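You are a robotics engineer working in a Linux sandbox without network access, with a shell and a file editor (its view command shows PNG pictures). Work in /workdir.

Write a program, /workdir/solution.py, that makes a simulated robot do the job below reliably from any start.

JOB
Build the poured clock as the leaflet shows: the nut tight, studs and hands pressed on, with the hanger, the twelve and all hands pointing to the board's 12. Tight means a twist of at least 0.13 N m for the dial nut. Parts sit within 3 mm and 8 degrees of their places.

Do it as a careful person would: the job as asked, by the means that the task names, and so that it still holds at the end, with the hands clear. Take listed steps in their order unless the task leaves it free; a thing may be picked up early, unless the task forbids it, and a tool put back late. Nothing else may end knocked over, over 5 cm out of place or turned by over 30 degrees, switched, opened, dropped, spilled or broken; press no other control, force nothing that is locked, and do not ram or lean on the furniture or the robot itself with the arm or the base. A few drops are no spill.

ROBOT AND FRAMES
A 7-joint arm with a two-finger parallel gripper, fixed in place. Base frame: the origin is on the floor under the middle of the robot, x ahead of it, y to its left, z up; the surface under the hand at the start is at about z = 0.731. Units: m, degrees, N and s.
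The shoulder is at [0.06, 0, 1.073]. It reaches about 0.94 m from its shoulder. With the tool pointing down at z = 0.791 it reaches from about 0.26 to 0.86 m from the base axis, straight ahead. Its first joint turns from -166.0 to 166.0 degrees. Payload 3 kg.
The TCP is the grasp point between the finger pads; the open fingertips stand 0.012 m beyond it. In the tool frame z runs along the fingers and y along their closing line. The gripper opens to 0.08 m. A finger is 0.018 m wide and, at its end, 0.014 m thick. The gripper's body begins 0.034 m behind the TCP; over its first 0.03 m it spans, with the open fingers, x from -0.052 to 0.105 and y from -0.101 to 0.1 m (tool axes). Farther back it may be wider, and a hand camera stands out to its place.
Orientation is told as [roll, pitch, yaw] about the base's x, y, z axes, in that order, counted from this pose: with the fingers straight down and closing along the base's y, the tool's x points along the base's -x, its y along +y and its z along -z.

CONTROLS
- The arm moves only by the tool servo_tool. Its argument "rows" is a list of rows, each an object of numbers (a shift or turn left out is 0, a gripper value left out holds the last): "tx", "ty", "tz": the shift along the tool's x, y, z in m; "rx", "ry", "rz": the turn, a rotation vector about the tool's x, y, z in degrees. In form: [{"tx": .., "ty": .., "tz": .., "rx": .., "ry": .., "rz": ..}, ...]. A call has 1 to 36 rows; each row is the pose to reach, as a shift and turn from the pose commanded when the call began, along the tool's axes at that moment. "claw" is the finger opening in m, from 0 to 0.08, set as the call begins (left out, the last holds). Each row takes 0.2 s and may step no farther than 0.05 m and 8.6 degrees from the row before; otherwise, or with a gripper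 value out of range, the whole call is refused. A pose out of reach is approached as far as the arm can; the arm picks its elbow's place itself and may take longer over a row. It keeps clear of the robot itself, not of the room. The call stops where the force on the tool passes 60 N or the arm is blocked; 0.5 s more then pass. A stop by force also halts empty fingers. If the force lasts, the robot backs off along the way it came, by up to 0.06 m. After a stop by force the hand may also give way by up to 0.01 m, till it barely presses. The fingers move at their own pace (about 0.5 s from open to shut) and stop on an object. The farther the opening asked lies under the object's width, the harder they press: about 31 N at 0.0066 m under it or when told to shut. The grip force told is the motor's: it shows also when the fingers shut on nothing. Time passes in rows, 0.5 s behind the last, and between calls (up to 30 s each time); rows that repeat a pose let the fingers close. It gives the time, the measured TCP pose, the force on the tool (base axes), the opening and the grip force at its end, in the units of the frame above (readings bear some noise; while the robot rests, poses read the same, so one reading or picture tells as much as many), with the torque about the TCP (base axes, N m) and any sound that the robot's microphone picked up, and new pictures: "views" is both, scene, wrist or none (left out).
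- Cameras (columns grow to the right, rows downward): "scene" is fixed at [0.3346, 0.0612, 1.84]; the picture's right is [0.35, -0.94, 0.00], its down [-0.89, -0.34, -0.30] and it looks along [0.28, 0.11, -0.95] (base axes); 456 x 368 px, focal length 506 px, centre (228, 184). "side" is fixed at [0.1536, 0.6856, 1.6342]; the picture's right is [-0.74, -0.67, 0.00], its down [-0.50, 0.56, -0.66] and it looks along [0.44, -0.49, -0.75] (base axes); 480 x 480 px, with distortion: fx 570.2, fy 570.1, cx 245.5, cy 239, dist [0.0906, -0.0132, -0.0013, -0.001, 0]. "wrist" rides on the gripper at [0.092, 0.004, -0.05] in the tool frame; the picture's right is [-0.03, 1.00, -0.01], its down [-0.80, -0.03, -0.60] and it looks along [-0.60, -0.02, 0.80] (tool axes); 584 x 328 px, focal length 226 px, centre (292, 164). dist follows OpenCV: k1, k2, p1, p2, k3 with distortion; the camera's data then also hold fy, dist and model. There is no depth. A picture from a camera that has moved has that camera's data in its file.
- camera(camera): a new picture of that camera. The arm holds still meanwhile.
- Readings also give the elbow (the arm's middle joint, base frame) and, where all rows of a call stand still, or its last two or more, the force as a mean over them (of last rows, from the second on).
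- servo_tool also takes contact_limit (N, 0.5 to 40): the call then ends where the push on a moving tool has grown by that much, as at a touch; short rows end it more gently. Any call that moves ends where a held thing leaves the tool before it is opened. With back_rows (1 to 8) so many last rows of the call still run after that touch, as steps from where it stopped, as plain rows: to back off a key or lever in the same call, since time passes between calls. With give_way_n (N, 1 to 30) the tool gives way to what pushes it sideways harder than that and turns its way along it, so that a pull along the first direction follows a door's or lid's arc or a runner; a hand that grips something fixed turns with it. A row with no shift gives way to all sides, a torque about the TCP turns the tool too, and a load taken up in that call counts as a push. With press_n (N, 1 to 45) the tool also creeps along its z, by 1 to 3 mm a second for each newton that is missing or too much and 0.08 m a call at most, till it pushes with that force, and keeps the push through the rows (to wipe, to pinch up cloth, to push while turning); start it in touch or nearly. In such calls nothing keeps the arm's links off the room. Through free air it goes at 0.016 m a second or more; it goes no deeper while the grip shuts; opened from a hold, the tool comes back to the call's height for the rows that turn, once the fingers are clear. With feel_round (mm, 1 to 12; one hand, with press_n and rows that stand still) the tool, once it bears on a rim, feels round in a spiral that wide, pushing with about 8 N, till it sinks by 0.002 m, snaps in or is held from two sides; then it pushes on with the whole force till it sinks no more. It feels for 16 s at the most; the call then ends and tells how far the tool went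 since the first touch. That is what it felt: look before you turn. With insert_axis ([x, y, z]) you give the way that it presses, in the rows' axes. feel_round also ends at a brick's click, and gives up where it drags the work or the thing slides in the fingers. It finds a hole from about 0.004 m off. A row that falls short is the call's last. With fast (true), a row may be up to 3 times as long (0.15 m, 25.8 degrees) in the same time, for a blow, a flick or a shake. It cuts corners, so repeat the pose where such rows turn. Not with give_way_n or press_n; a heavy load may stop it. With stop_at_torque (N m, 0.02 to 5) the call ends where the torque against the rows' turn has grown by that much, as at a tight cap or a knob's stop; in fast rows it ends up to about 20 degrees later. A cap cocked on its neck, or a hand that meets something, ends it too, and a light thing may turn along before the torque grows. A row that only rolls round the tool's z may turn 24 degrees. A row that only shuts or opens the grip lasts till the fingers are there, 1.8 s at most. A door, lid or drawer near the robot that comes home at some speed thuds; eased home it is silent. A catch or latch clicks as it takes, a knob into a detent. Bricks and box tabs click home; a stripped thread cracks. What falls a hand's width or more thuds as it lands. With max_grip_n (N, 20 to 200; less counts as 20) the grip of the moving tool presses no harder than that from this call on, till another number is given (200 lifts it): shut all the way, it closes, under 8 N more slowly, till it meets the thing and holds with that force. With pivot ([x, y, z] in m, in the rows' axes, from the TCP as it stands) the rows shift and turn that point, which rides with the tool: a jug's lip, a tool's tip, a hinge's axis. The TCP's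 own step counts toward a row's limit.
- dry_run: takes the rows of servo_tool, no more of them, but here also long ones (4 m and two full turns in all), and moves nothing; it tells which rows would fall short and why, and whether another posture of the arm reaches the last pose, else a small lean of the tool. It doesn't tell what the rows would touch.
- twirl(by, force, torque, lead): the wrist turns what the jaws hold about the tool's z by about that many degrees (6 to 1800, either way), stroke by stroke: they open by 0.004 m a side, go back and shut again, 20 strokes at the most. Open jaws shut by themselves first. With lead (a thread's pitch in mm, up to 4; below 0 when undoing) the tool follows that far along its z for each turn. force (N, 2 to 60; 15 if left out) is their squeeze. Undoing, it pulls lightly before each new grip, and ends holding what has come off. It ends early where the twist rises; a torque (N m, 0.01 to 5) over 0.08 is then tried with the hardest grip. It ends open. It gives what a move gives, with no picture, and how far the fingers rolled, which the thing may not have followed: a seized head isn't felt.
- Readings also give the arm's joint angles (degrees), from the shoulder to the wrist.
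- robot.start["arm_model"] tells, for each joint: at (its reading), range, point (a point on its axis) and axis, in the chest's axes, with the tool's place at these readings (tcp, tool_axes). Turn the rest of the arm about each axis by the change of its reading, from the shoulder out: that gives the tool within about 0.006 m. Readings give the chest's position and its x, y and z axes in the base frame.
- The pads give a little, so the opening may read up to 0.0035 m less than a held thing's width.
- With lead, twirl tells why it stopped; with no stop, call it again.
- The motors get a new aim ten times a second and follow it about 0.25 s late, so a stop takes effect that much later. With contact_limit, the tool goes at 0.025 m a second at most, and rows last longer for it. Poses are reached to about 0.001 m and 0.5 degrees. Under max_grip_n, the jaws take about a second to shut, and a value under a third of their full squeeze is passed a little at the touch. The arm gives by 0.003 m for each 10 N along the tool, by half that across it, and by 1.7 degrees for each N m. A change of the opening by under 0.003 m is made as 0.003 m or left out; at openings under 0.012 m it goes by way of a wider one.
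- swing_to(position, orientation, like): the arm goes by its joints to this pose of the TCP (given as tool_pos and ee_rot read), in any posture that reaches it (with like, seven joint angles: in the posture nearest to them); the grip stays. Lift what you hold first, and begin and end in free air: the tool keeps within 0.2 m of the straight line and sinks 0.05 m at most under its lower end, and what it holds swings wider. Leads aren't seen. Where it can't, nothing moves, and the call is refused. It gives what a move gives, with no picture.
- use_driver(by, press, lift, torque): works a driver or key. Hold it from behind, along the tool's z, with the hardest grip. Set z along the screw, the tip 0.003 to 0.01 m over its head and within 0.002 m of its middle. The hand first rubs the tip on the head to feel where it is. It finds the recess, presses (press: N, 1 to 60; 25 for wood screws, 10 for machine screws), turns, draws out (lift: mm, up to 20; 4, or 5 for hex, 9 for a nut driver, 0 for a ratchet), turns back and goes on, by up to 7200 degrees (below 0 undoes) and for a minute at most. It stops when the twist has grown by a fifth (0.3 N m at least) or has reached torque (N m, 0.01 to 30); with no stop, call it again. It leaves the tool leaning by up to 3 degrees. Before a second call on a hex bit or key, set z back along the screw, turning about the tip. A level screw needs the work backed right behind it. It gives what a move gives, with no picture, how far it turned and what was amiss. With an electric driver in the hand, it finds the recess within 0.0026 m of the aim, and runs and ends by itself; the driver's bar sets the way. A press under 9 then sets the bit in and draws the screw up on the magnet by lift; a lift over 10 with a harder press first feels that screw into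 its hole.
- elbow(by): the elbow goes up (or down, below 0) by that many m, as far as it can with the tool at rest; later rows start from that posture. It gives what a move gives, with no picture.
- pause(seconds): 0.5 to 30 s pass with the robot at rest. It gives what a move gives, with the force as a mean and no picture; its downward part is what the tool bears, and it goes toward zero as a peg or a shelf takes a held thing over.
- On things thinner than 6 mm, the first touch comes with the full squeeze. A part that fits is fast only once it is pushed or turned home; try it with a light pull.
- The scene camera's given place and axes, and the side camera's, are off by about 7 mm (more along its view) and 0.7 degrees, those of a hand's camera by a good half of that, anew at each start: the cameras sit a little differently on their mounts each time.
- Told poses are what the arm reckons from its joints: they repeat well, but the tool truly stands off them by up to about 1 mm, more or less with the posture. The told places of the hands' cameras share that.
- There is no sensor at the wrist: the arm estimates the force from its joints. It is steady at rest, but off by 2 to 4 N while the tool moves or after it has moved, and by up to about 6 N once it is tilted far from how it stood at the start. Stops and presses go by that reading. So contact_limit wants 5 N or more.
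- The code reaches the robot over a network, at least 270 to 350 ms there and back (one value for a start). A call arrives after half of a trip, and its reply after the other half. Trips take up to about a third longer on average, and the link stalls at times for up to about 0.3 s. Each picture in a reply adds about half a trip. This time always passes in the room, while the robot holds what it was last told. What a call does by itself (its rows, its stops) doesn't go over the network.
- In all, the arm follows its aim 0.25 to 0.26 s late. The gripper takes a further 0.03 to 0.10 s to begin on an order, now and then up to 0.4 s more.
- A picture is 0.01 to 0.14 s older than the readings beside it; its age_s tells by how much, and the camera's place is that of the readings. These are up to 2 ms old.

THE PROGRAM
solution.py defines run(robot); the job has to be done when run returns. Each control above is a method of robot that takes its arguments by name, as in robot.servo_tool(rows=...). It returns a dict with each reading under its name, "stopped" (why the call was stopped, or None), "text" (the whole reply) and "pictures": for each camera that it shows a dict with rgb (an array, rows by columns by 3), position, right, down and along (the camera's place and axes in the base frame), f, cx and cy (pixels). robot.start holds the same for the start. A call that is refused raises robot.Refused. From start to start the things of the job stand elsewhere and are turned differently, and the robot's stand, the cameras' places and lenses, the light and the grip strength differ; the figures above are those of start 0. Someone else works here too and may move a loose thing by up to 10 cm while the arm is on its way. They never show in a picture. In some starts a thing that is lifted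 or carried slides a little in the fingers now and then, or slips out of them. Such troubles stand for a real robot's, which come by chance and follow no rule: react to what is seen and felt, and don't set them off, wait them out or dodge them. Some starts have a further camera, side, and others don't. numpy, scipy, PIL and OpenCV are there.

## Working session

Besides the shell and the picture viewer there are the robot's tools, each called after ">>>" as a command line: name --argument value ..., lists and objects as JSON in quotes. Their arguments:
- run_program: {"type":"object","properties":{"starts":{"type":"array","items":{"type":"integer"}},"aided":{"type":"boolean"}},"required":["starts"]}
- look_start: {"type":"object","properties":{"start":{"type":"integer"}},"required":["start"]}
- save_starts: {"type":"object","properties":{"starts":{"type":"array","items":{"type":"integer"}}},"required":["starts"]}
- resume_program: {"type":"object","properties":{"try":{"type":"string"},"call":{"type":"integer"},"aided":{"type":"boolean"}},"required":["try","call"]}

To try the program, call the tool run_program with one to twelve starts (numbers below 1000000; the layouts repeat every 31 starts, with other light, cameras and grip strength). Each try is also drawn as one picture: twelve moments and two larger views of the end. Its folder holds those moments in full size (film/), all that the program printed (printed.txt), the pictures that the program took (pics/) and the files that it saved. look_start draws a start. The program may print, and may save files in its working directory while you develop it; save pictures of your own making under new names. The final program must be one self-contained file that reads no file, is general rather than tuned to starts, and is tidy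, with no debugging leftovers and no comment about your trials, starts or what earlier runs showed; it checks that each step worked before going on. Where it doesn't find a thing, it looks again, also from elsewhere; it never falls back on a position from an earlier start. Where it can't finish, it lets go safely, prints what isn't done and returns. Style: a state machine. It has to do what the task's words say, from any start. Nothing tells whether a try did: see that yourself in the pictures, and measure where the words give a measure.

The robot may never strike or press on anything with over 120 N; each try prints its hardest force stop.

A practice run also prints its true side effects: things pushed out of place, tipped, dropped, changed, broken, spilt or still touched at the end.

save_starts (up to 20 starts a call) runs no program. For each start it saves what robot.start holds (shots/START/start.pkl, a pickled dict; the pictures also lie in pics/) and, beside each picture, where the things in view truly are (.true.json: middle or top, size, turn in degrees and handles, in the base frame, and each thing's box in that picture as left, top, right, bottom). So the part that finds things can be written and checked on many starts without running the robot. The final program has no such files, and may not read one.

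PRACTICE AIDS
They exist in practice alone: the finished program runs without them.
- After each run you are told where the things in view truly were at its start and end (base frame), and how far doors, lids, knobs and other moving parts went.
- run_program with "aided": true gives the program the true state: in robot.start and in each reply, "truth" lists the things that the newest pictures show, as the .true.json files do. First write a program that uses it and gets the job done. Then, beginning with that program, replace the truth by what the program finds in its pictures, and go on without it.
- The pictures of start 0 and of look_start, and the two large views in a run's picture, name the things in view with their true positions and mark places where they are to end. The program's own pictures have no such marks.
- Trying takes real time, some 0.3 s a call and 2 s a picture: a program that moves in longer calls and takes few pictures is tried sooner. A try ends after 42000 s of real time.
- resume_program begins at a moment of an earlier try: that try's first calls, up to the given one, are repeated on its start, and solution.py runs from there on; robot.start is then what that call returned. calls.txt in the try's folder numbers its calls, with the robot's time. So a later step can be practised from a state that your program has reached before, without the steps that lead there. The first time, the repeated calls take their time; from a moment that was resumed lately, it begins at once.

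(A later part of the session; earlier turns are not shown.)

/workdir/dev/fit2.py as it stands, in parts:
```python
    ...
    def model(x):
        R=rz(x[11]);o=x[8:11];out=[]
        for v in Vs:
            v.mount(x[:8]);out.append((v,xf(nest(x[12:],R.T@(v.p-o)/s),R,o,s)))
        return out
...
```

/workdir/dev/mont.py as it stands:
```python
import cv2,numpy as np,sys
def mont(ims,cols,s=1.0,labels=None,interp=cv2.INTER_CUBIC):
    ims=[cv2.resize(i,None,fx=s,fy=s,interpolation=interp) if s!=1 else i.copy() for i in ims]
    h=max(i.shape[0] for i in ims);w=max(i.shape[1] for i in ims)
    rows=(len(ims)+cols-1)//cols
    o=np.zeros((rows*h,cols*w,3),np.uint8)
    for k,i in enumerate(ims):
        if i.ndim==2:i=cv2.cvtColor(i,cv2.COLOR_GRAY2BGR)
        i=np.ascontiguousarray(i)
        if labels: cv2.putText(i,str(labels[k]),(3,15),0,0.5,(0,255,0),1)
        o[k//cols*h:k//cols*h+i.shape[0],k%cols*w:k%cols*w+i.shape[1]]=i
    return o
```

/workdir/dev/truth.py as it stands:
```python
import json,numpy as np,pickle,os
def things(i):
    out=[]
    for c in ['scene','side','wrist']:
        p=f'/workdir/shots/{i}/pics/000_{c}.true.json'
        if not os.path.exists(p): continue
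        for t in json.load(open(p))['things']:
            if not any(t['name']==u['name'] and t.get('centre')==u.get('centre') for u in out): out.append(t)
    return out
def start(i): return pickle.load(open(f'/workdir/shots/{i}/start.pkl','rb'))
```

```bash
cd /workdir/dev; export OMP_NUM_THREADS=1; cat >> truth.py <<'E'
def rz(a):
    c,s=np.cos(np.radians(a)),np.sin(np.radians(a)); return np.array([[c,-s,0],[s,c,0],[0,0,1.]])
def board(T):
    """origin (mm, board top), yaw of u axis, scale"""
    r=[t for t in T if t['name']=='rubber washer'][0]; rc=np.array(r['centre'])*1000
    A=[complex(-160,-20)];B=[complex(*rc[:2])]
    for t in T:
        if t['name']=='hour stud':
            c=np.array(t['centre'])*1000;q=rz(r['yaw']).T@(c-rc);s=q[1]/-115
            k=np.clip(round((q[0]/s-160-179.5)/47),0,3);A.append(complex(179.5+47*k,-135));B.append(complex(*c[:2]))
    if len(A)==5:
        o=np.argsort([abs(b-B[0]) for b in B]);B=[B[i] for i in o];A=[A[0]]+[complex(179.5+47*k,-135) for k in range(4)]
    (m,o),*_=np.linalg.lstsq(np.c_[A,np.ones(len(A))],np.array(B),rcond=None)
    return np.array([o.real,o.imag,rc[2]-17.3*abs(m)]),np.degrees(np.angle(m)),abs(m)
E
python3 -c "
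from truth import *
for i in [0,31,62,93,1,32,6,37,68,23,54,26,57]:
    T=things(i);s=start(i);d={t['name']:t for t in T}
    o,y,k=board(T)
    print(i,o.round(),round(y,1),round(k,3),s['tool_pos'],list(s['pictures']),s['pictures']['scene']['position'],[(d[n]['yaw']) for n in ('clock hanger','poured clock face','hour hand','minute hand') if n in d])
for i in range(31):
    o,y,k=board(things(i));P=lambda u,v:o+rz(y)@[u,v,0]*k-[60,0,0]
    f=lambda p:'%3.0f/%+3.0f'%(np.hypot(*p[:2]),y+90-np.degrees(np.arctan2(p[1],p[0])))
    print(i,'z %.0f s %.3f yaw %.0f'%(o[2],k,y+90),'shaft',f(P(0,0)),'h12',f(P(0,71)),'hang',f(P(-160,70)),'face',f(P(270,31)),'stud',f(P(320,-135)),'min',f(P(-280,10)),'sec',f(P(-350,-60)))
"
```

```text
0 [716. 231. 747.] -59.8 0.949 [0.1966, 0.4513, 1.0532] ['scene', 'wrist', 'side'] [0.3346 0.0612 1.84  ] [-60.0, -56.0, 126.0, -59.0]
31 [716. 230. 747.] -59.8 0.949 [0.5037, 0.2181, 1.1298] ['scene', 'wrist', 'side'] [0.7114 0.2223 1.8358] [-60.0, -56.0, 126.0, -59.0]
62 [716. 230. 747.] -59.8 0.949 [0.3822, 0.1603, 1.0673] ['scene', 'wrist', 'side'] [ 0.5214 -0.4089  1.6245] [-60.0, -56.0, 126.0, -59.0]
93 [716. 230. 747.] -59.8 0.949 [0.3904, 0.401, 1.0477] ['scene', 'wrist', 'side'] [0.4469 0.0576 1.8197] [-60.0, -56.0, 126.0, -59.0]
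1 [ 672. -199.  740.] -90.9 0.962 [0.451, 0.1834, 1.1026] ['scene', 'wrist', 'side'] [ 0.2476 -0.0419  1.7866] [-60.0, 92.0, 107.0, -91.0]
32 [ 672. -199.  740.] -90.9 0.962 [0.3929, -0.0776, 1.0342] ['scene', 'wrist', 'side'] [ 0.3519 -0.0045  1.7914] [-60.0, 92.0, 107.0, -91.0]
6 [744. 366. 742.] -50.5 0.972 [0.4485, 0.2162, 1.0754] ['scene', 'wrist', 'side'] [-0.0832  0.7158  1.2831] [-51.0, -61.0, 115.0, -37.0]
37 [744. 366. 742.] -50.5 0.974 [0.5137, 0.0442, 1.1062] ['scene', 'wrist', 'side'] [0.342  0.2399 1.8075] [-50.0, -61.0, 115.0, -37.0]
68 [744. 366. 742.] -50.5 0.972 [0.1043, 0.4563, 1.1087] ['scene', 'wrist', 'side'] [0.3141 0.1203 1.8668] [-51.0, -61.0, 115.0, -37.0]
23 [366. 652. 741.] -6.1 0.956 [0.408, 0.2628, 1.0702] ['scene', 'wrist', 'side'] [0.3329 0.1699 1.7907] [-6.0, 16.0, 4.0, 8.0]
54 [366. 652. 741.] -6.1 0.956 [0.2736, 0.4038, 1.0635] ['scene', 'wrist', 'side'] [0.1959 0.3739 1.8351] [-6.0, 16.0, 4.0, 8.0]
26 [678. 379. 751.] -47.0 0.972 [0.3978, 0.1014, 1.1075] ['scene', 'wrist', 'side'] [0.294 0.117 1.812] [32.0, 112.0, -49.0, -47.0]
57 [678. 379. 751.] -47.0 0.972 [0.4425, 0.0337, 1.0983] ['scene', 'wrist', 'side'] [0.3952 0.0334 1.8286] [32.0, 112.0, -49.0, -47.0]
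0 z 747 s 0.949 yaw 30 shaft 695/+11 h12 762/+10 hang 750/ -2 face 810/+28 stud 704/+38 min 706/-11 sec 658/-18
1 z 740 s 0.962 yaw -1 shaft 643/+17 h12 709/+15 hang 683/ +3 face 786/+35 stud 694/+46 min 629/ -7 sec 576/-15
2 z 754 s 0.991 yaw -6 shaft 712/+27 h12 776/+25 hang 723/+13 face 890/+42 stud 813/+52 min 647/ +4 sec 576/ -2
3 z 739 s 0.958 yaw 11 shaft 678/+18 h12 743/+16 hang 714/ +5 face 822/+35 stud 730/+45 min 657/ -5 sec 601/-12
4 z 745 s 0.978 yaw 31 shaft 722/+24 h12 786/+22 hang 740/+11 face 888/+39 stud 806/+49 min 669/ +2 sec 601/ -4
5 z 741 s 0.999 yaw 11 shaft 674/+17 h12 742/+15 hang 716/ +3 face 819/+34 stud 723/+45 min 661/ -8 sec 606/-15
6 z 742 s 0.972 yaw 40 shaft 776/+11 h12 843/+10 hang 828/ -0 face 893/+28 stud 782/+36 min 779/ -9 sec 726/-15
7 z 748 s 0.931 yaw 8 shaft 633/+14 h12 697/+13 hang 679/ +0 face 760/+32 stud 665/+43 min 632/-10 sec 584/-17
8 z 747 s 0.951 yaw 41 shaft 729/+18 h12 794/+17 hang 762/ +6 face 871/+34 stud 777/+44 min 702/ -3 sec 643/ -9
9 z 754 s 0.961 yaw 4 shaft 677/+18 h12 743/+17 hang 713/ +5 face 822/+35 stud 732/+45 min 655/ -5 sec 598/-12
10 z 739 s 0.945 yaw 39 shaft 764/ +9 h12 830/ +8 hang 820/ -2 face 869/+26 stud 757/+34 min 776/-11 sec 728/-17
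11 z 741 s 0.984 yaw 87 shaft 717/+16 h12 784/+15 hang 758/ +3 face 857/+33 stud 758/+43 min 701/ -6 sec 644/-13
12 z 744 s 0.982 yaw 44 shaft 716/ -7 h12 785/ -7 hang 817/-18 face 761/+13 stud 620/+21 min 807/-27 sec 782/-34
13 z 740 s 0.927 yaw 45 shaft 769/ +9 h12 834/ +8 hang 826/ -2 face 870/+25 stud 757/+33 min 783/-11 sec 735/-17
14 z 745 s 0.998 yaw 53 shaft 717/ +8 h12 787/ +7 hang 782/ -4 face 828/+26 stud 711/+36 min 743/-14 sec 697/-21
15 z 745 s 0.953 yaw 53 shaft 756/+19 h12 821/+17 hang 788/ +7 face 898/+34 stud 803/+43 min 726/ -2 sec 665/ -8
16 z 750 s 0.936 yaw 82 shaft 720/+14 h12 785/+13 hang 764/ +2 face 844/+31 stud 744/+40 min 713/ -7 sec 660/-13
17 z 743 s 0.972 yaw 36 shaft 736/+24 h12 800/+22 hang 756/+11 face 899/+38 stud 814/+48 min 685/ +2 sec 618/ -4
18 z 736 s 0.925 yaw 1 shaft 635/+14 h12 699/+12 hang 682/ +0 face 759/+32 stud 664/+42 min 636/-10 sec 588/-17
19 z 754 s 0.942 yaw 35 shaft 736/+13 h12 802/+12 hang 785/ +1 face 855/+29 stud 750/+38 min 735/ -8 sec 683/-14
20 z 750 s 0.939 yaw 33 shaft 741/+11 h12 806/+10 hang 792/ -0 face 854/+28 stud 747/+37 min 745/ -9 sec 695/-15
21 z 749 s 0.972 yaw 11 shaft 670/+17 h12 737/+15 hang 711/ +3 face 812/+34 stud 717/+45 min 657/ -7 sec 602/-14
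22 z 742 s 0.992 yaw 30 shaft 672/+12 h12 741/+10 hang 728/ -2 face 798/+30 stud 692/+41 min 683/-12 sec 635/-20
23 z 741 s 0.956 yaw 84 shaft 720/+19 h12 784/+17 hang 752/ +6 face 865/+35 stud 773/+44 min 691/ -3 sec 631/ -9
24 z 742 s 0.973 yaw 39 shaft 731/+13 h12 799/+12 hang 781/ +0 face 856/+30 stud 749/+39 min 731/ -9 sec 679/-15
25 z 749 s 0.964 yaw -13 shaft 660/+16 h12 726/+14 hang 702/ +2 face 797/+34 stud 702/+44 min 650/ -8 sec 597/-15
26 z 751 s 0.972 yaw 43 shaft 725/+12 h12 793/+11 hang 778/ -1 face 845/+29 stud 738/+38 min 731/-10 sec 680/-17
27 z 736 s 0.951 yaw 36 shaft 724/+19 h12 788/+17 hang 756/ +6 face 866/+34 stud 773/+44 min 696/ -3 sec 637/ -9
28 z 751 s 0.964 yaw 43 shaft 719/+19 h12 784/+17 hang 752/ +6 face 864/+35 stud 772/+45 min 691/ -3 sec 631/ -9
29 z 739 s 0.975 yaw 36 shaft 712/+17 h12 778/+16 hang 750/ +4 face 854/+34 stud 758/+44 min 692/ -5 sec 634/-12
30 z 742 s 0.973 yaw 43 shaft 702/+18 h12 768/+16 hang 738/ +5 face 846/+34 stud 752/+45 min 680/ -5 sec 622/-12
```

```bash
mkdir -p /workdir/src; cd /workdir/src; cat > 10_geometry.py <<'E'
"""Builds the poured clock on its work board, in the order of the leaflet.

A state machine (see STATES at the end) finds the board, calibrates the hand camera and
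then takes each part through find, grip, carry, fit and check. Lengths are in mm and
angles in degrees. The kit's measures are those of its drawing; the size of the kit on
the table is measured and applied as one factor.
"""
from dataclasses import dataclass

import cv2
import numpy as np
from scipy.spatial.transform import Rotation

UP = np.array([0.0, 0.0, 1.0])
FINGERS_DOWN = np.diag([-1.0, 1.0, -1.0])


class Trouble(Exception):
    """A step cannot be completed."""


# ---------------------------------------------------------------- geometry

def turn(vector):
    return Rotation.from_rotvec(vector, degrees=True).as_matrix()


def turn_z(angle):
    c, s = np.cos(np.radians(angle)), np.sin(np.radians(angle))
    return np.array([[c, -s, 0.0], [s, c, 0.0], [0.0, 0.0, 1.0]])


def turn_vector(matrix):
    return Rotation.from_matrix(matrix).as_rotvec(degrees=True)


def wrap(angle):
    return (angle + 180.0) % 360.0 - 180.0


def bearing(vector):
    return float(np.degrees(np.arctan2(vector[1], vector[0])))


def length(vector):
    return float(np.linalg.norm(vector))


class Pose:
    """A rigid placement: axes R and origin p."""

    def __init__(self, p=(0, 0, 0), R=None):
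        self.p = np.array(p, float)
        self.R = np.eye(3) if R is None else R

    def __matmul__(self, other):
        return Pose(self(other.p), self.R @ other.R)

    def __call__(self, points):
        return np.asarray(points, float) @ self.R.T + self.p

    def inverse(self):
        return Pose(-self.R.T @ self.p, self.R.T)

    def shifted(self, shift):
        return Pose(self.p + shift, self.R)

    def raised(self, height):
        return self.shifted(UP * height)

    def nudged(self, change):
        """Shifted by change[:3] and turned by change[3:6], along its own axes."""
        return self @ Pose(change[:3], turn(change[3:6]))

    @property
    def yaw(self):
        return bearing(self.R[:, 0])

    @property
    def tilt(self):
        return float(np.degrees(np.arccos(np.clip(self.R[2, 2], -1, 1))))


def tool_axes(heading, lean=0.0):
    """Fingers down, the camera looking along heading; lean swings the fingers that way."""
    return turn_z(heading) @ turn([0, -lean, 0]) @ FINGERS_DOWN


class Board:
    """The work board: origin under the shaft, x towards its 12, drawing measures times size."""

    def __init__(self, pose, size):
        self.pose, self.size = pose, size

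    def at(self, x, y, z):
        return self.pose(np.array([x, y, z]) * self.size)

    def place(self, x, y, z, yaw=0.0):
        return Pose(self.at(x, y, z), self.pose.R @ turn_z(yaw))

    def local(self, points):
        return self.pose.inverse()(points) / self.size

    def tool(self, x, y, z, heading=0.0, lean=0.0):
        return Pose(self.at(x, y, z), tool_axes(self.pose.yaw + heading, lean))


# Outlines are arrays of samples: a point and the edge's direction there.

def line(a, b, count):
    a, b = np.array(a, float), np.array(b, float)
    along = (np.arange(count)[:, None] + 0.7) / (count + 0.4)
    return np.c_[a + (b - a) * along, np.tile((b - a) / length(b - a), (count, 1))]


def chain(corners, z, spacing):
    return np.vstack([line([*a, z], [*b, z], max(2, round(length(np.subtract(a, b)) / spacing)))
                      for a, b in zip(corners, corners[1:])])


def rectangle(x0, x1, y0, y1, z, spacing):
    return chain([(x0, y0), (x1, y0), (x1, y1), (x0, y1), (x0, y0)], z, spacing)


def arc(centre, radius, count, middle=0.0, span=360.0):
    angle = np.radians(middle + span * ((np.arange(count) + 0.5) / count - 0.5))
    c, s, zero = np.cos(angle), np.sin(angle), np.zeros(count)
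    return np.c_[np.array(centre) + radius * np.c_[c, s, zero], -s, c, zero]


def flanks(centre, radius, z0, z1, eye, count):
    """The two sides of an upright cylinder as seen from eye."""
    to_eye = eye[:2] - centre
    spread = np.degrees(np.arccos(min(1.0, radius / max(length(to_eye), 1e-6))))
    feet = [centre + radius * turn_z(bearing(to_eye) + side * spread)[:2, 0] for side in (1, -1)]
    return np.vstack([line([*foot, z0], [*foot, z1], count) for foot in feet])


def placed(outline, pose, size=1.0):
    return np.c_[pose(outline[:, :3] * size), outline[:, 3:] @ pose.R.T]


def seen_from(view, shape, pose, size):
    """The edges of shape, standing at pose, that the view's camera sees."""
    return placed(shape(pose.inverse()(view.camera.p) / size), pose, size)

E
cat > 20_kit.py <<'E'

# ---------------------------------------------------------------- the kit's drawing

TABLE_Z, MOVEMENT_TOP, POST_TOP, SHAFT_TIP = -16.0, 66.4, 70.4, 104.0
POSTS = [np.array([x, y]) for x in (52.0, -52.0) for y in (52.0, -52.0)]
STAND, STAND_RADIUS, STAND_TOP = np.array([31.0, -270.0]), 36.0, 55.8
FACE_RADIUS, FACE_THICKNESS, STUD_CIRCLE, TWELVE_LABEL = 90.0, 6.0, 71.0, 46.0
FACE_TOP = POST_TOP + FACE_THICKNESS


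def nest_shape(eye):
    edges = [chain([(35, 35), (-35, 35), (-35, -35), (35, -35)], 58.8, 7),
             chain([(25.1, 0), (14, 5.2), (14, -5.2), (25.1, 0)], MOVEMENT_TOP, 2.5)]
    for post in POSTS:
        edges += [arc([*post, POST_TOP], 5.9, 16), flanks(post, 5.9, 30, 70, eye, 5)]
    return np.vstack(edges)


def board_shape(eye):
    return np.vstack([rectangle(-190, 150, -430, 430, 0, 16), rectangle(-146, -124, -340, -160, 12, 7),
                      rectangle(-28, 28, -28, 28, MOVEMENT_TOP, 6),
                      *[arc([*post, POST_TOP], 6, 6) for post in POSTS]])


def ring_shape(radius, bore, height):
    def shape(eye):
        near = bearing(eye)
        edges = [arc([0, 0, height], radius, 22, near + 180, 180), arc([0, 0, 0], radius, 22, near, 180),
                 arc([0, 0, height], bore, 10, near, 180)]
        if height > 4:
            edges += [flanks(np.zeros(2), radius, 0, height, eye, 3),
                      arc([0, 0, height], bore, 10, near + 180, 180)]
        return np.vstack(edges)
    return shape


def stud_shape(eye):
    near = bearing(eye)
    return np.vstack([arc([0, 0, 10.8], 4.8, 8, near + 180, 110), arc([0, 0, 0], 6, 12, near, 180),
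                      arc([0, 0, 9.6], 6, 2, near + 105, 30), arc([0, 0, 9.6], 6, 2, near - 105, 30),
                      flanks(np.zeros(2), 6, 0, 9.6, eye, 5)])


def hanger_shape(eye):
    edges = [rectangle(-12, 31, -12, 12, 1.5, 2.5), arc([0, 0, 1.5], 4.5, 16)]
    tab = chain([(31, 12), (50, 12), (50, -12), (31, -12)], -14, 3)
    through = tab[:, :3] + (eye - tab[:, :3]) * (15.5 / max(eye[2] + 14, 16))
    hidden = (through[:, 0] < 32) & (np.abs(through[:, 1]) < 13)
    tab[hidden, :3] = np.nan
    return np.vstack(edges + [tab])


def hand_shape(hub, hub_top, half_width, tip, point, blade_top, bore):
    def shape(eye):
        near = bearing(eye)
        edges = [arc([0, 0, hub_top], hub, 26, near + 180, 260),
                 chain([(hub + 3, half_width), (tip - point, half_width), (tip, 0),
                        (tip - point, -half_width), (hub + 3, -half_width)], blade_top, 2.5),
                 chain([(-hub - 1, half_width), (-16, half_width), (-16, -half_width),
                        (-hub - 1, -half_width)], blade_top, 1.6)]
        if bore:
            edges.append(arc([0, 0, hub_top], bore, 14))
        return np.vstack(edges)
    return shape


def face_shape(eye):
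    near, top = bearing(eye), FACE_THICKNESS
    outside = length(eye[:2]) > FACE_RADIUS
    label = arc([0, 0, 0], 1, 30) * [15.1, 18.2, 0, 15.1 / 17, 18.2 / 17, 0] + [TWELVE_LABEL, 0, top, 0, 0, 0]
    span = 2 * np.degrees(np.arccos(FACE_RADIUS / length(eye[:2]))) if outside else 0.0
    rim = arc([0, 0, top], FACE_RADIUS - 0.2, 60, near)
    rim[np.abs(np.linspace(-177, 177, 60)) < span / 2, 2] = 0
    rings = [arc(turn_z(hour * 30) @ [STUD_CIRCLE, 0, top], 6.1, 12) for hour in (0, 3, 6, 9)]
    return np.vstack([rim, label, *rings])


def finger_shape(opening):
    """The edges of both pads that face the hand camera, in the tool's frame."""
    edges = []
    for side in (1, -1):
        inner, seam, outer = (side * (opening / 2 + y) for y in (1.5, 9.4, 14.35))
        edges += [line([8.7, inner, 10], [8.7, seam, 10], 8), line([8.7, seam, 10], [8.7, seam, -5.5], 12),
                  line([8.7, outer, 10], [8.7, outer, -5.5], 8), line([-8.4, inner, -5.5], [-8.4, seam, -5.5], 8)]
    return np.vstack(edges)


@dataclass
class Kind:
    """A kind of part. Its frame has the origin under its hole, x the way it points."""
    name: str
    shape: object
    colour: str
    patches: list       # points of its top that show its colour
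    rests: list         # (x, y) of the board's rests for it
    rest_z: float
    height: float
    width: float        # between the jaws
    grip: tuple         # (x, z) of the fingertips when it is gripped
    pointed: bool = False


def round_patches(radius, z):
    return list(arc([0, 0, z], radius, 10)[:, :3])


def blade_patches(tip, z):
    return [(x, 0, z) for x in (-14, -11, *np.linspace(14, tip - 8, 8))]


PEGS = [(-20, 160), (-20, 220), (-95, 160)]
HAND_RESTS = [(-112, 280), (18, 280), (-55, 350)]
HANGER = Kind("hanger", hanger_shape, "steel", [(x, y, 1.5) for x in (-8, 8, 17, 26) for y in (-8, 8)],
              [(72, 160)], 26.3, 1.5, 24, (14, -2.5), True)
RUBBER = Kind("rubber washer", ring_shape(12, 4.5, 2.4), "black", round_patches(8.5, 2.4),
              PEGS, 16, 2.4, 24, (0, -3))
FACE = Kind("face", face_shape, "teal", round_patches(80, 6) + round_patches(22, 6),
            [tuple(STAND)], STAND_TOP, FACE_THICKNESS, FACE_THICKNESS, (0, 0), True)
BRASS = Kind("brass washer", ring_shape(10, 4.5, 1.6), "brass", round_patches(7.5, 1.6),
             PEGS[1:] + PEGS[:1], 16, 1.6, 20, (0, -3))
NUT = Kind("dial nut", ring_shape(9, 4.5, 6.4), "brass", round_patches(7, 6.4),
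           PEGS[::-1], 12, 6.4, 18, (0, 0))
STUD = Kind("stud", stud_shape, "brass", round_patches(3, 10.8),
            [(-135, -179.5 - 47 * i) for i in range(4)], 12, 10.8, 12, (0, 1.5))
HOUR = Kind("hour hand", hand_shape(8, 6.2, 5, 48, 10, 2, 4.5), "white", blade_patches(48, 2),
            HAND_RESTS, 14.2, 6.2, 16, (0, -0.5), True)
MINUTE = Kind("minute hand", hand_shape(7, 6.2, 4, 76, 10, 2, 3.7), "white", blade_patches(76, 2),
              HAND_RESTS[1:] + HAND_RESTS[:1], 14.2, 6.2, 14, (0, 0), True)
SECOND = Kind("second hand", hand_shape(5.5, 8, 2, 80, 8, 2, 0), "red", blade_patches(80, 2),
              HAND_RESTS[::-1], 14.2, 8.8, 11, (0, 0.5), True)

E
cat > 30_vision.py <<'E'

# ---------------------------------------------------------------- seeing

class View:
    """A picture with its camera. For the hand camera, tool is where the tool stood."""

    def __init__(self, picture):
        axes = np.c_[picture["right"], picture["down"], picture["along"]]
        self.told = Pose(np.array(picture["position"]) * 1000, Rotation.from_matrix(axes).as_matrix())
        self.camera = self.told
        self.focal = np.array([picture["f"], picture.get("fy", picture["f"])])
        self.centre = np.array([picture["cx"], picture["cy"]]) - 0.5
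        self.distortion = picture.get("dist")
        self.rgb = cv2.GaussianBlur(np.asarray(picture["rgb"], np.float32), (0, 0), 0.7)
        self.vivid = 2 * self.rgb - self.rgb.mean(2, keepdims=True)
        self.open = np.zeros(self.rgb.shape[:2], np.float32)
        self.open[3:-3, 3:-3] = 1
        self.grey = np.ones(3, np.float32)
        self.tool, self.opening = None, None

    def project(self, points):
        local = (points - self.camera.p) @ self.camera.R
        flat = local[..., :2] / np.maximum(local[..., 2:], 1e-3)
        if self.distortion is not None:
            k1, k2, p1, p2, k3 = self.distortion
            x, y = np.clip(flat[..., 0], -1, 1), np.clip(flat[..., 1], -1, 1)
            r2 = x * x + y * y
            gain = 1 + r2 * (k1 + r2 * (k2 + r2 * k3))
            flat = flat * gain[..., None] + np.stack([2 * p1 * x * y + p2 * (r2 + 2 * x * x),
                                                      2 * p2 * x * y + p1 * (r2 + 2 * y * y)], -1)
        return np.clip(np.nan_to_num(flat * self.focal + self.centre, nan=-3000), -3000, 3000)

    def hide(self, corners):
        """Leaves out of all measuring what a convex body with these corners covers."""
        hull = cv2.convexHull(np.round(self.project(corners)).astype(np.int32))
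        cv2.fillConvexPoly(self.open, hull, 0)


def sample(image, pixels, method=cv2.INTER_LINEAR):
    grid = np.atleast_3d(pixels).reshape(len(pixels), -1, 2).astype(np.float32)
    values = cv2.remap(image, grid, None, method, borderMode=cv2.BORDER_REPLICATE)
    return values.reshape(pixels.shape[:-1] + image.shape[2:])


def ramp(value, low, high):
    return np.clip((value - low) / (high - low), 0, 1)


def colour_map(view, colour):
    """How well each pixel has the named colour (0 to 1), judged against the board's grey."""
    level = np.log((view.rgb + 4) / view.grey)
    red, blue = level[..., 0] - level[..., 1], level[..., 2] - level[..., 1]
    if colour == "red":
        return ramp(red, 0.45, 0.75)
    if colour == "teal":
        return ramp(-red, 0.1, 0.35)
    if colour == "brass":
        return ramp(-blue - 0.6 * np.maximum(red, 0), 0.15, 0.4)
    brightness = view.rgb.mean(2)
    small = cv2.resize(brightness, None, fx=0.25, fy=0.25, interpolation=cv2.INTER_AREA)
    around = cv2.resize(cv2.medianBlur(small.astype(np.uint8), 27), brightness.shape[::-1])
    contrast = np.log((brightness + 4) / (around.astype(np.float32) + 4))
    plain = ramp(-np.hypot(red, blue), -0.4, -0.2)
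    if colour == "black":
        return plain * ramp(-contrast, 0.15, 0.45)
    if colour == "white":
        return plain * ramp(contrast, 0.0, 0.25)
    return plain


def edge_grain(view, pixels):
    """Edge directions over a grid of pixels, as doubled angles of length up to 1."""
    image = cv2.GaussianBlur(sample(view.vivid, pixels), (0, 0), 0.8)
    slope = cv2.Sobel(image, -1, 0, 1, scale=0.125) + 1j * cv2.Sobel(image, -1, 1, 0, scale=0.125)
    floor = (1.0 + 0.018 * image.mean(2)) ** 2 * 3
    return ((slope ** 2).sum(2) / ((np.abs(slope) ** 2).sum(2) + floor)).astype(np.complex64)


def search(views, shape, frame, size, reach, step, yaws, colour=None, patches=()):
    """Slides and turns shape over the plane of frame; gives (score, pose) of the best places."""
    half = np.ceil(np.broadcast_to(reach, 2) / step).astype(int)
    rows, columns = 2 * half + 1
    scores = np.zeros((len(yaws), rows, columns), np.float32)
    counts = np.zeros((rows, columns), np.float32)
    patches = np.reshape(patches, (-1, 3)) * size
    margin = int(np.nanmax(np.linalg.norm(shape(UP * 500)[:, :2], axis=1)) * size / step) + 3
    axes = [np.arange(-n - margin, n + margin + 1) * step for n in half]
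    plane = np.stack(np.meshgrid(*axes, [0.0], indexing="ij"), -1)[:, :, 0]

    def window(layer, point):
        i, j = np.round(point[:2] / step).astype(int) + margin
        return layer[i:i + rows, j:j + columns]

    for view in views:
        eye, grains = frame.inverse()(view.camera.p) / size, {}
        pixels = view.project(frame(plane + UP * (patches[0, 2] if colour else 0)))
        visible = sample(view.open, pixels)
        counts += window(visible, np.zeros(2))
        tint = (sample(colour_map(view, colour), pixels) - 0.6) * visible if colour else None
        for score, yaw in zip(scores, yaws):
            outline = placed(shape(turn_z(-yaw) @ eye), Pose(R=turn_z(yaw)), size)
            outline = outline[np.isfinite(outline[:, 0]) & (np.abs(outline[:, 5]) < 0.5)]
            for point in outline:
                z = round(point[2], 1)
                if z not in grains:
                    pixels = view.project(frame(plane + UP * z))
                    grain = edge_grain(view, pixels) * sample(view.open, pixels)
                    grains[z] = grain.real.copy(), grain.imag.copy()
                normal = -complex(point[3], point[4]) ** 2 / len(outline)
                score += normal.real * window(grains[z][0], point) + normal.imag * window(grains[z][1], point)
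            for point in patches @ turn_z(yaw).T:
                score += window(tint, point) * (0.5 / len(patches))
    best, which = scores.max(0) / np.maximum(counts, 1), scores.argmax(0)
    found = []
    for _ in range(4):
        i, j = np.unravel_index(best.argmax(), best.shape)
        spot = Pose([(i - half[0]) * step, (j - half[1]) * step, 0], turn_z(yaws[which[i, j]]))
        found.append((float(best[i, j]), frame @ spot))
        best[max(i - 5, 0):i + 6, max(j - 5, 0):j + 6] = -1
    return found


def nearest_edges(view, outline, reach):
    """For each sample, the picture's edge across it: its pixel, its normal and a weight."""
    pixels = view.project(outline[:, :3])
    along = view.project(outline[:, :3] + 0.05 * outline[:, 3:]) - pixels
    along /= np.linalg.norm(along, axis=1, keepdims=True) + 1e-9
    normal = along[:, ::-1] * [-1, 1]
    steps = np.arange(-reach - 1, reach + 1.01, 0.5)
    across = pixels[:, None] + normal[:, None] * steps[None, :, None]
    profile = sum(sample(view.vivid, across + k * along[:, None], cv2.INTER_CUBIC) for k in (-1, 0, 1)) / 3
    slope = np.linalg.norm(profile[:, 2:] - profile[:, :-2], axis=2)
    before, here, after, steps = slope[:, :-2], slope[:, 1:-1], slope[:, 2:], steps[2:-2]
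    merit = here * ((here >= before) & (here >= after)) * np.exp(-0.5 * (steps / reach) ** 2)
    pick = np.arange(len(pixels)), merit.argmax(1)
    bend = np.minimum(before[pick] - 2 * here[pick] + after[pick], -1e-6)
    offset = steps[pick[1]] + np.clip(0.25 * (before[pick] - after[pick]) / bend, -0.25, 0.25)
    visible = sample(view.open, pixels) > 0.99
    weight = visible * (merit[pick] > 4) * np.minimum(here[pick] / 15, 1)
    return pixels + normal * offset[:, None], normal, weight, visible


def fit(model, spread, reaches):
    """Finds the values for which the outlines model(values), as (view, outline) pairs, lie on
    the pictures' edges. spread says how far each value may be from 0. Also gives the share of
    the visible samples that found their edge."""
    spread = np.array(spread, float)
    free = np.flatnonzero(spread)
    values, prior = np.zeros(len(spread)), (1.0 / spread[free]) ** 2

    def gaps(trial, edges):
        return np.concatenate([((view.project(outline[:, :3]) - found[0]) * found[1]).sum(1)
                               for (view, outline), found in zip(model(trial), edges)])

    for reach in reaches:
        edges = [nearest_edges(view, outline, reach) for view, outline in model(values)]
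        gap = gaps(values, edges)
        slopes = np.array([gaps(values + 0.01 * np.eye(len(values))[i], edges) - gap for i in free]).T * 100
        weight = np.concatenate([found[2] for found in edges]) * (np.abs(slopes).max(1) < 50)
        change = np.zeros(len(free))
        for softness in (3, 2, 1.5, 1, 1, 1, 1):
            trust = weight / (1 + ((gap + slopes @ change) / (softness * max(0.35, reach / 5))) ** 2)
            change = -np.linalg.solve(slopes.T @ (slopes * trust[:, None]) + np.diag(prior),
                                      slopes.T @ (trust * gap) + prior * values[free])
        values[free] += change
    on_edge = (np.abs(gaps(values, edges)) < 0.9) & (weight > 0.4)
    return values, on_edge.sum() / max(sum(found[3].sum() for found in edges), 0.3 * len(on_edge))


def refine(views, shape, pose, size, spread, reaches=(4, 3, 2, 1.5)):
    """The pose near the given one at which shape fits the views best, and how well."""
    change, quality = fit(lambda values: [(view, seen_from(view, shape, pose.nudged(values), size))
                                          for view in views], spread, reaches)
    return pose.nudged(change), quality


def spot_board(view, table_z):
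    """The board as a fixed camera sees it, anywhere within the arm's reach, and the match's score."""
    frame = Pose([450, 100, table_z - TABLE_Z])
    rough = search([view], board_shape, frame, 0.96, (550, 850), 12, np.arange(-180, 180, 3.0))
    matches = [(*search([view], board_shape, pose, size, 36, 4, np.arange(-4, 4.1, 0.8))[0], size)
               for _, near in rough[:2] for pose in (near, near.nudged([-40, 0, 0, 0, 0, 180]))
               for size in np.arange(0.88, 1.05, 0.016)]
    score, pose, size = max(matches, key=lambda match: match[0])
    return Board(pose, size), score

E
cd ../dev; cat > lib.py <<'E'
import glob,sys,pickle,time
from mont import mont
for _f in sorted(glob.glob('/workdir/src/*.py')): exec(compile(open(_f).read(),_f,'exec'))
np.set_printoptions(suppress=True,precision=2,linewidth=200)
def draw(v,E,s=3,box=None,c=None):
    im=cv2.resize(np.ascontiguousarray(v.rgb[:,:,::-1]).clip(0,255).astype(np.uint8),None,fx=s,fy=s,interpolation=cv2.INTER_CUBIC)
    P0=v.project(E[:,:3]);P=(P0+.5)*s-.5;ok=sample(v.open,P0)>.99
    for p,k in zip(P,ok): cv2.circle(im,(int(round(p[0])),int(round(p[1]))),1 if s>1 else 0,(0,255,0) if k else (255,0,255),-1)
    if box:
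        P=P[P[:,0]>-1000]
        c=((P.min(0)+P.max(0))/2 if c is None else (v.project(c)+.5)*s).astype(int); x0=int(np.clip(c[0]-box*s//2,0,im.shape[1]-box*s));y0=int(np.clip(c[1]-box*s//2,0,im.shape[0]-box*s)); im=im[y0:y0+box*s,x0:x0+box*s]
    return im
E
cat > t_board.py <<'E'
from lib import *
import truth,os
for i in sorted(map(int,os.listdir('../shots'))):
    s=truth.start(i);o,y,k=truth.board(truth.things(i));out=''
    for c in('scene','side'):
        t=time.time();b,sc=spot_board(View(s['pictures'][c]),731)
        out+=f' | {sc:.2f} {(b.pose.p-o).round()} {wrap(b.pose.yaw-y-90):.1f} {b.size-k:.3f}'
    print(i,out,'%.1fs'%(time.time()-t))
E
OMP_NUM_THREADS=1 python3 t_board.py
```

```text
0  | 0.85 [-12.  18.   0.] -0.2 0.011 | 0.78 [0. 9. 0.] 0.6 -0.005 5.5s
1  | 0.82 [  2. -13.   7.] 0.1 -0.002 | 0.84 [ 6. 15.  7.] 0.1 -0.018 5.8s
2  | 0.86 [-15.   1.  -7.] 0.3 0.017 | 0.85 [ 1.  2. -7.] 0.3 0.001 5.6s
3  | 0.83 [ 4. -6.  8.] 0.1 0.002 | 0.72 [-6.  6.  8.] -0.7 -0.014 5.8s
4  | 0.90 [-2.  6.  2.] 0.2 -0.002 | 0.72 [-8.  5.  2.] 0.2 -0.018 5.4s
5  | 0.71 [-8.  6.  6.] 0.1 -0.023 | 0.66 [-17.   8.   6.] -0.5 -0.023 5.8s
6  | 0.65 [-12.   4.   5.] 0.9 -0.028 | 0.79 [-0. -2.  5.] -0.5 -0.012 5.7s
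7  | 0.76 [ -4. -15.  -1.] 0.9 -0.019 | 0.82 [ 6.  3. -1.] 0.1 -0.003 5.7s
8  | 0.80 [-16.   7.   0.] -0.8 -0.007 | 0.75 [6. 4. 0.] 0.8 0.009 5.7s
9  | 0.84 [-5.  9. -7.] 0.1 -0.001 | 0.78 [ 3.  9. -7.] 0.7 0.015 5.7s
10  | 0.76 [-18.  -1.   8.] -0.1 -0.017 | 0.82 [  5. -11.   8.] -0.1 -0.017 6.0s
11  | 0.86 [8. 6. 6.] -0.4 -0.008 | 0.80 [ -0. -10.   6.] -0.4 -0.008 5.7s
12  | 0.84 [-2. -5.  3.] 0.5 -0.006 | 0.79 [-5.  4.  3.] -0.3 -0.022 5.6s
13  | 0.85 [-5. -6.  7.] -0.4 0.001 | 0.80 [  1. -12.   7.] -0.4 -0.015 5.6s
14  | 0.84 [-17.  -4.   2.] -0.1 0.010 | 0.67 [-17.  -4.   2.] -0.1 -0.022 5.6s
15  | 0.85 [-2.  8.  2.] 0.5 0.007 | 0.81 [-7. -8.  2.] 0.5 0.007 5.7s
16  | 0.78 [-10.   7.  -3.] 0.3 -0.008 | 0.70 [10. -6. -3.] -0.5 0.008 5.5s
17  | 0.82 [ 1. -1.  4.] 1.0 -0.012 | 0.76 [-9.  2.  4.] 0.2 -0.012 5.5s
18  | 0.75 [ 7.  1. 11.] -0.8 -0.013 | 0.60 [-9. 25. 11.] 0.0 -0.029 5.6s
19  | 0.77 [-5.  6. -7.] -0.1 0.002 | 0.78 [-0.  2. -7.] -0.1 0.002 5.3s
20  | 0.84 [-13.   5.  -3.] -0.5 0.005 | 0.78 [ 6. -3. -3.] 0.3 0.005 5.4s
21  | 0.85 [  3. -13.  -2.] 0.1 0.004 | 0.77 [-6.  3. -2.] 0.1 -0.012 5.5s
22  | 0.83 [-6. 15.  5.] 0.3 0.000 | 0.76 [-8.  6.  5.] 0.3 -0.016 5.4s
23  | 0.78 [-4.  1.  6.] 0.9 0.004 | 0.66 [-8. -8.  6.] 0.9 0.004 5.4s
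24  | 0.77 [-3. -7.  5.] -1.0 0.003 | 0.66 [-12.  14.   5.] 0.6 0.003 5.3s
25  | 0.82 [-7. -0. -2.] -0.3 -0.004 | 0.81 [-3. -1. -2.] 0.3 0.012 5.1s
26  | 0.86 [21. -6. -4.] 0.4 0.004 | 0.70 [ 2.  0. -4.] 0.4 0.004 5.3s
27  | 0.81 [-3.  3. 11.] -0.4 -0.007 | 0.75 [-3.  7. 11.] -0.4 -0.023 5.1s
28  | 0.84 [-21.  10.  -4.] -0.2 -0.004 | 0.80 [ 6. -5. -4.] 0.4 0.012 5.1s
29  | 0.88 [ -1. -10.   8.] -0.3 -0.015 | 0.85 [ 5. 25.  8.] 0.5 -0.015 5.3s
30  | 0.78 [-20.  10.   5.] -0.2 -0.013 | 0.80 [-6. -5.  5.] -0.2 -0.013 5.4s
31  | 0.81 [-12. -14.   0.] -0.2 0.011 | 0.73 [-10.   7.   0.] 0.6 -0.005 5.2s
32  | 0.75 [-10.  23.   7.] -0.7 -0.018 | 0.76 [-2. -1.  7.] 0.1 -0.018 5.2s
33  | 0.83 [ 4. 11. -7.] -0.4 0.002 | 0.86 [12. 11. -7.] -0.4 0.002 5.3s
34  | 0.86 [-2.  7.  8.] -0.8 -0.014 | 0.67 [-2.  7.  8.] 0.8 0.002 5.2s
35  | 0.83 [ -3. -12.   2.] 0.1 -0.032 | 0.80 [-1. -3.  2.] -0.5 -0.000 5.4s
36  | 0.85 [  2. -10.   6.] 0.1 -0.007 | 0.65 [-8. -5.  6.] -0.7 -0.023 5.7s
37  | 0.82 [-13.  -3.   5.] 0.3 -0.014 | 0.79 [-4. -5.  5.] 0.3 -0.014 5.5s
38  | 0.83 [-15.  -5.  -1.] 0.1 -0.003 | 0.64 [-10.   4.  -1.] 0.1 -0.003 5.9s
39  | 0.86 [23. 22.  0.] -0.0 0.009 | 0.78 [8. 7. 0.] 0.8 -0.007 5.8s
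40  | 0.85 [11. -4. -7.] 1.0 0.015 | 0.71 [ 3. -8. -7.] 0.2 0.015 5.9s
41  | 0.85 [-14.  13.   8.] -0.1 -0.001 | 0.79 [6. 4. 8.] 0.7 -0.001 6.1s
42  | 0.88 [8. 6. 6.] -0.4 -0.008 | 0.80 [-8.  2.  6.] 0.4 -0.024 6.4s
43  | 0.86 [4. 1. 3.] -0.3 -0.006 | 0.85 [ 1. -8.  3.] -0.3 -0.022 6.0s
44  | 0.79 [10. -9.  7.] 0.2 -0.014 | 0.75 [-5.  7.  7.] 1.0 0.002 5.4s
45  | 0.84 [ 2. -0.  2.] 0.5 -0.006 | 0.74 [-2.  5.  2.] -0.1 -0.006 6.0s
54  | 0.72 [-16.  17.   6.] -0.7 -0.012 | 0.71 [-7.  8.  6.] 0.9 0.020 5.7s
57  | 0.82 [ 2. -5. -4.] -0.4 0.004 | 0.72 [12.  9. -4.] 0.4 0.004 5.7s
62  | 0.78 [4. 0. 0.] -0.2 0.011 | 0.69 [2. 4. 0.] -0.2 0.011 5.5s
68  | 0.83 [-5.  4.  5.] 0.3 0.004 | 0.77 [ 4. -5.  5.] -0.5 0.004 5.2s
93  | 0.74 [ -2. -10.   0.] -0.2 -0.005 | 0.78 [-6. -3.  0.] -0.2 -0.005 5.5s
```

```bash
cd /workdir; python3 -c "
import sys;sys.path.insert(0,'dev')
from mont import *
import glob
a=cv2.imread('shots/6/pics/000_scene.png')[0:150,250:420]
b=cv2.imread('shots/25/pics/000_scene.png')[70:220,0:170]
c=cv2.imread('shots/10/pics/000_scene.png')[90:240,286:456]
f=sorted(glob.glob('runs/004_start9/film/*'))
print(cv2.imread(f[0]).shape)
top=mont([a,b,c],3,3)
bot=mont([cv2.resize(cv2.imread(f[i]),(510,410)) for i in (2,3,9)],3)
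cv2.imwrite('v/a.png',np.vstack([top,bot]))
"
```

```text
(400, 640, 3)
```

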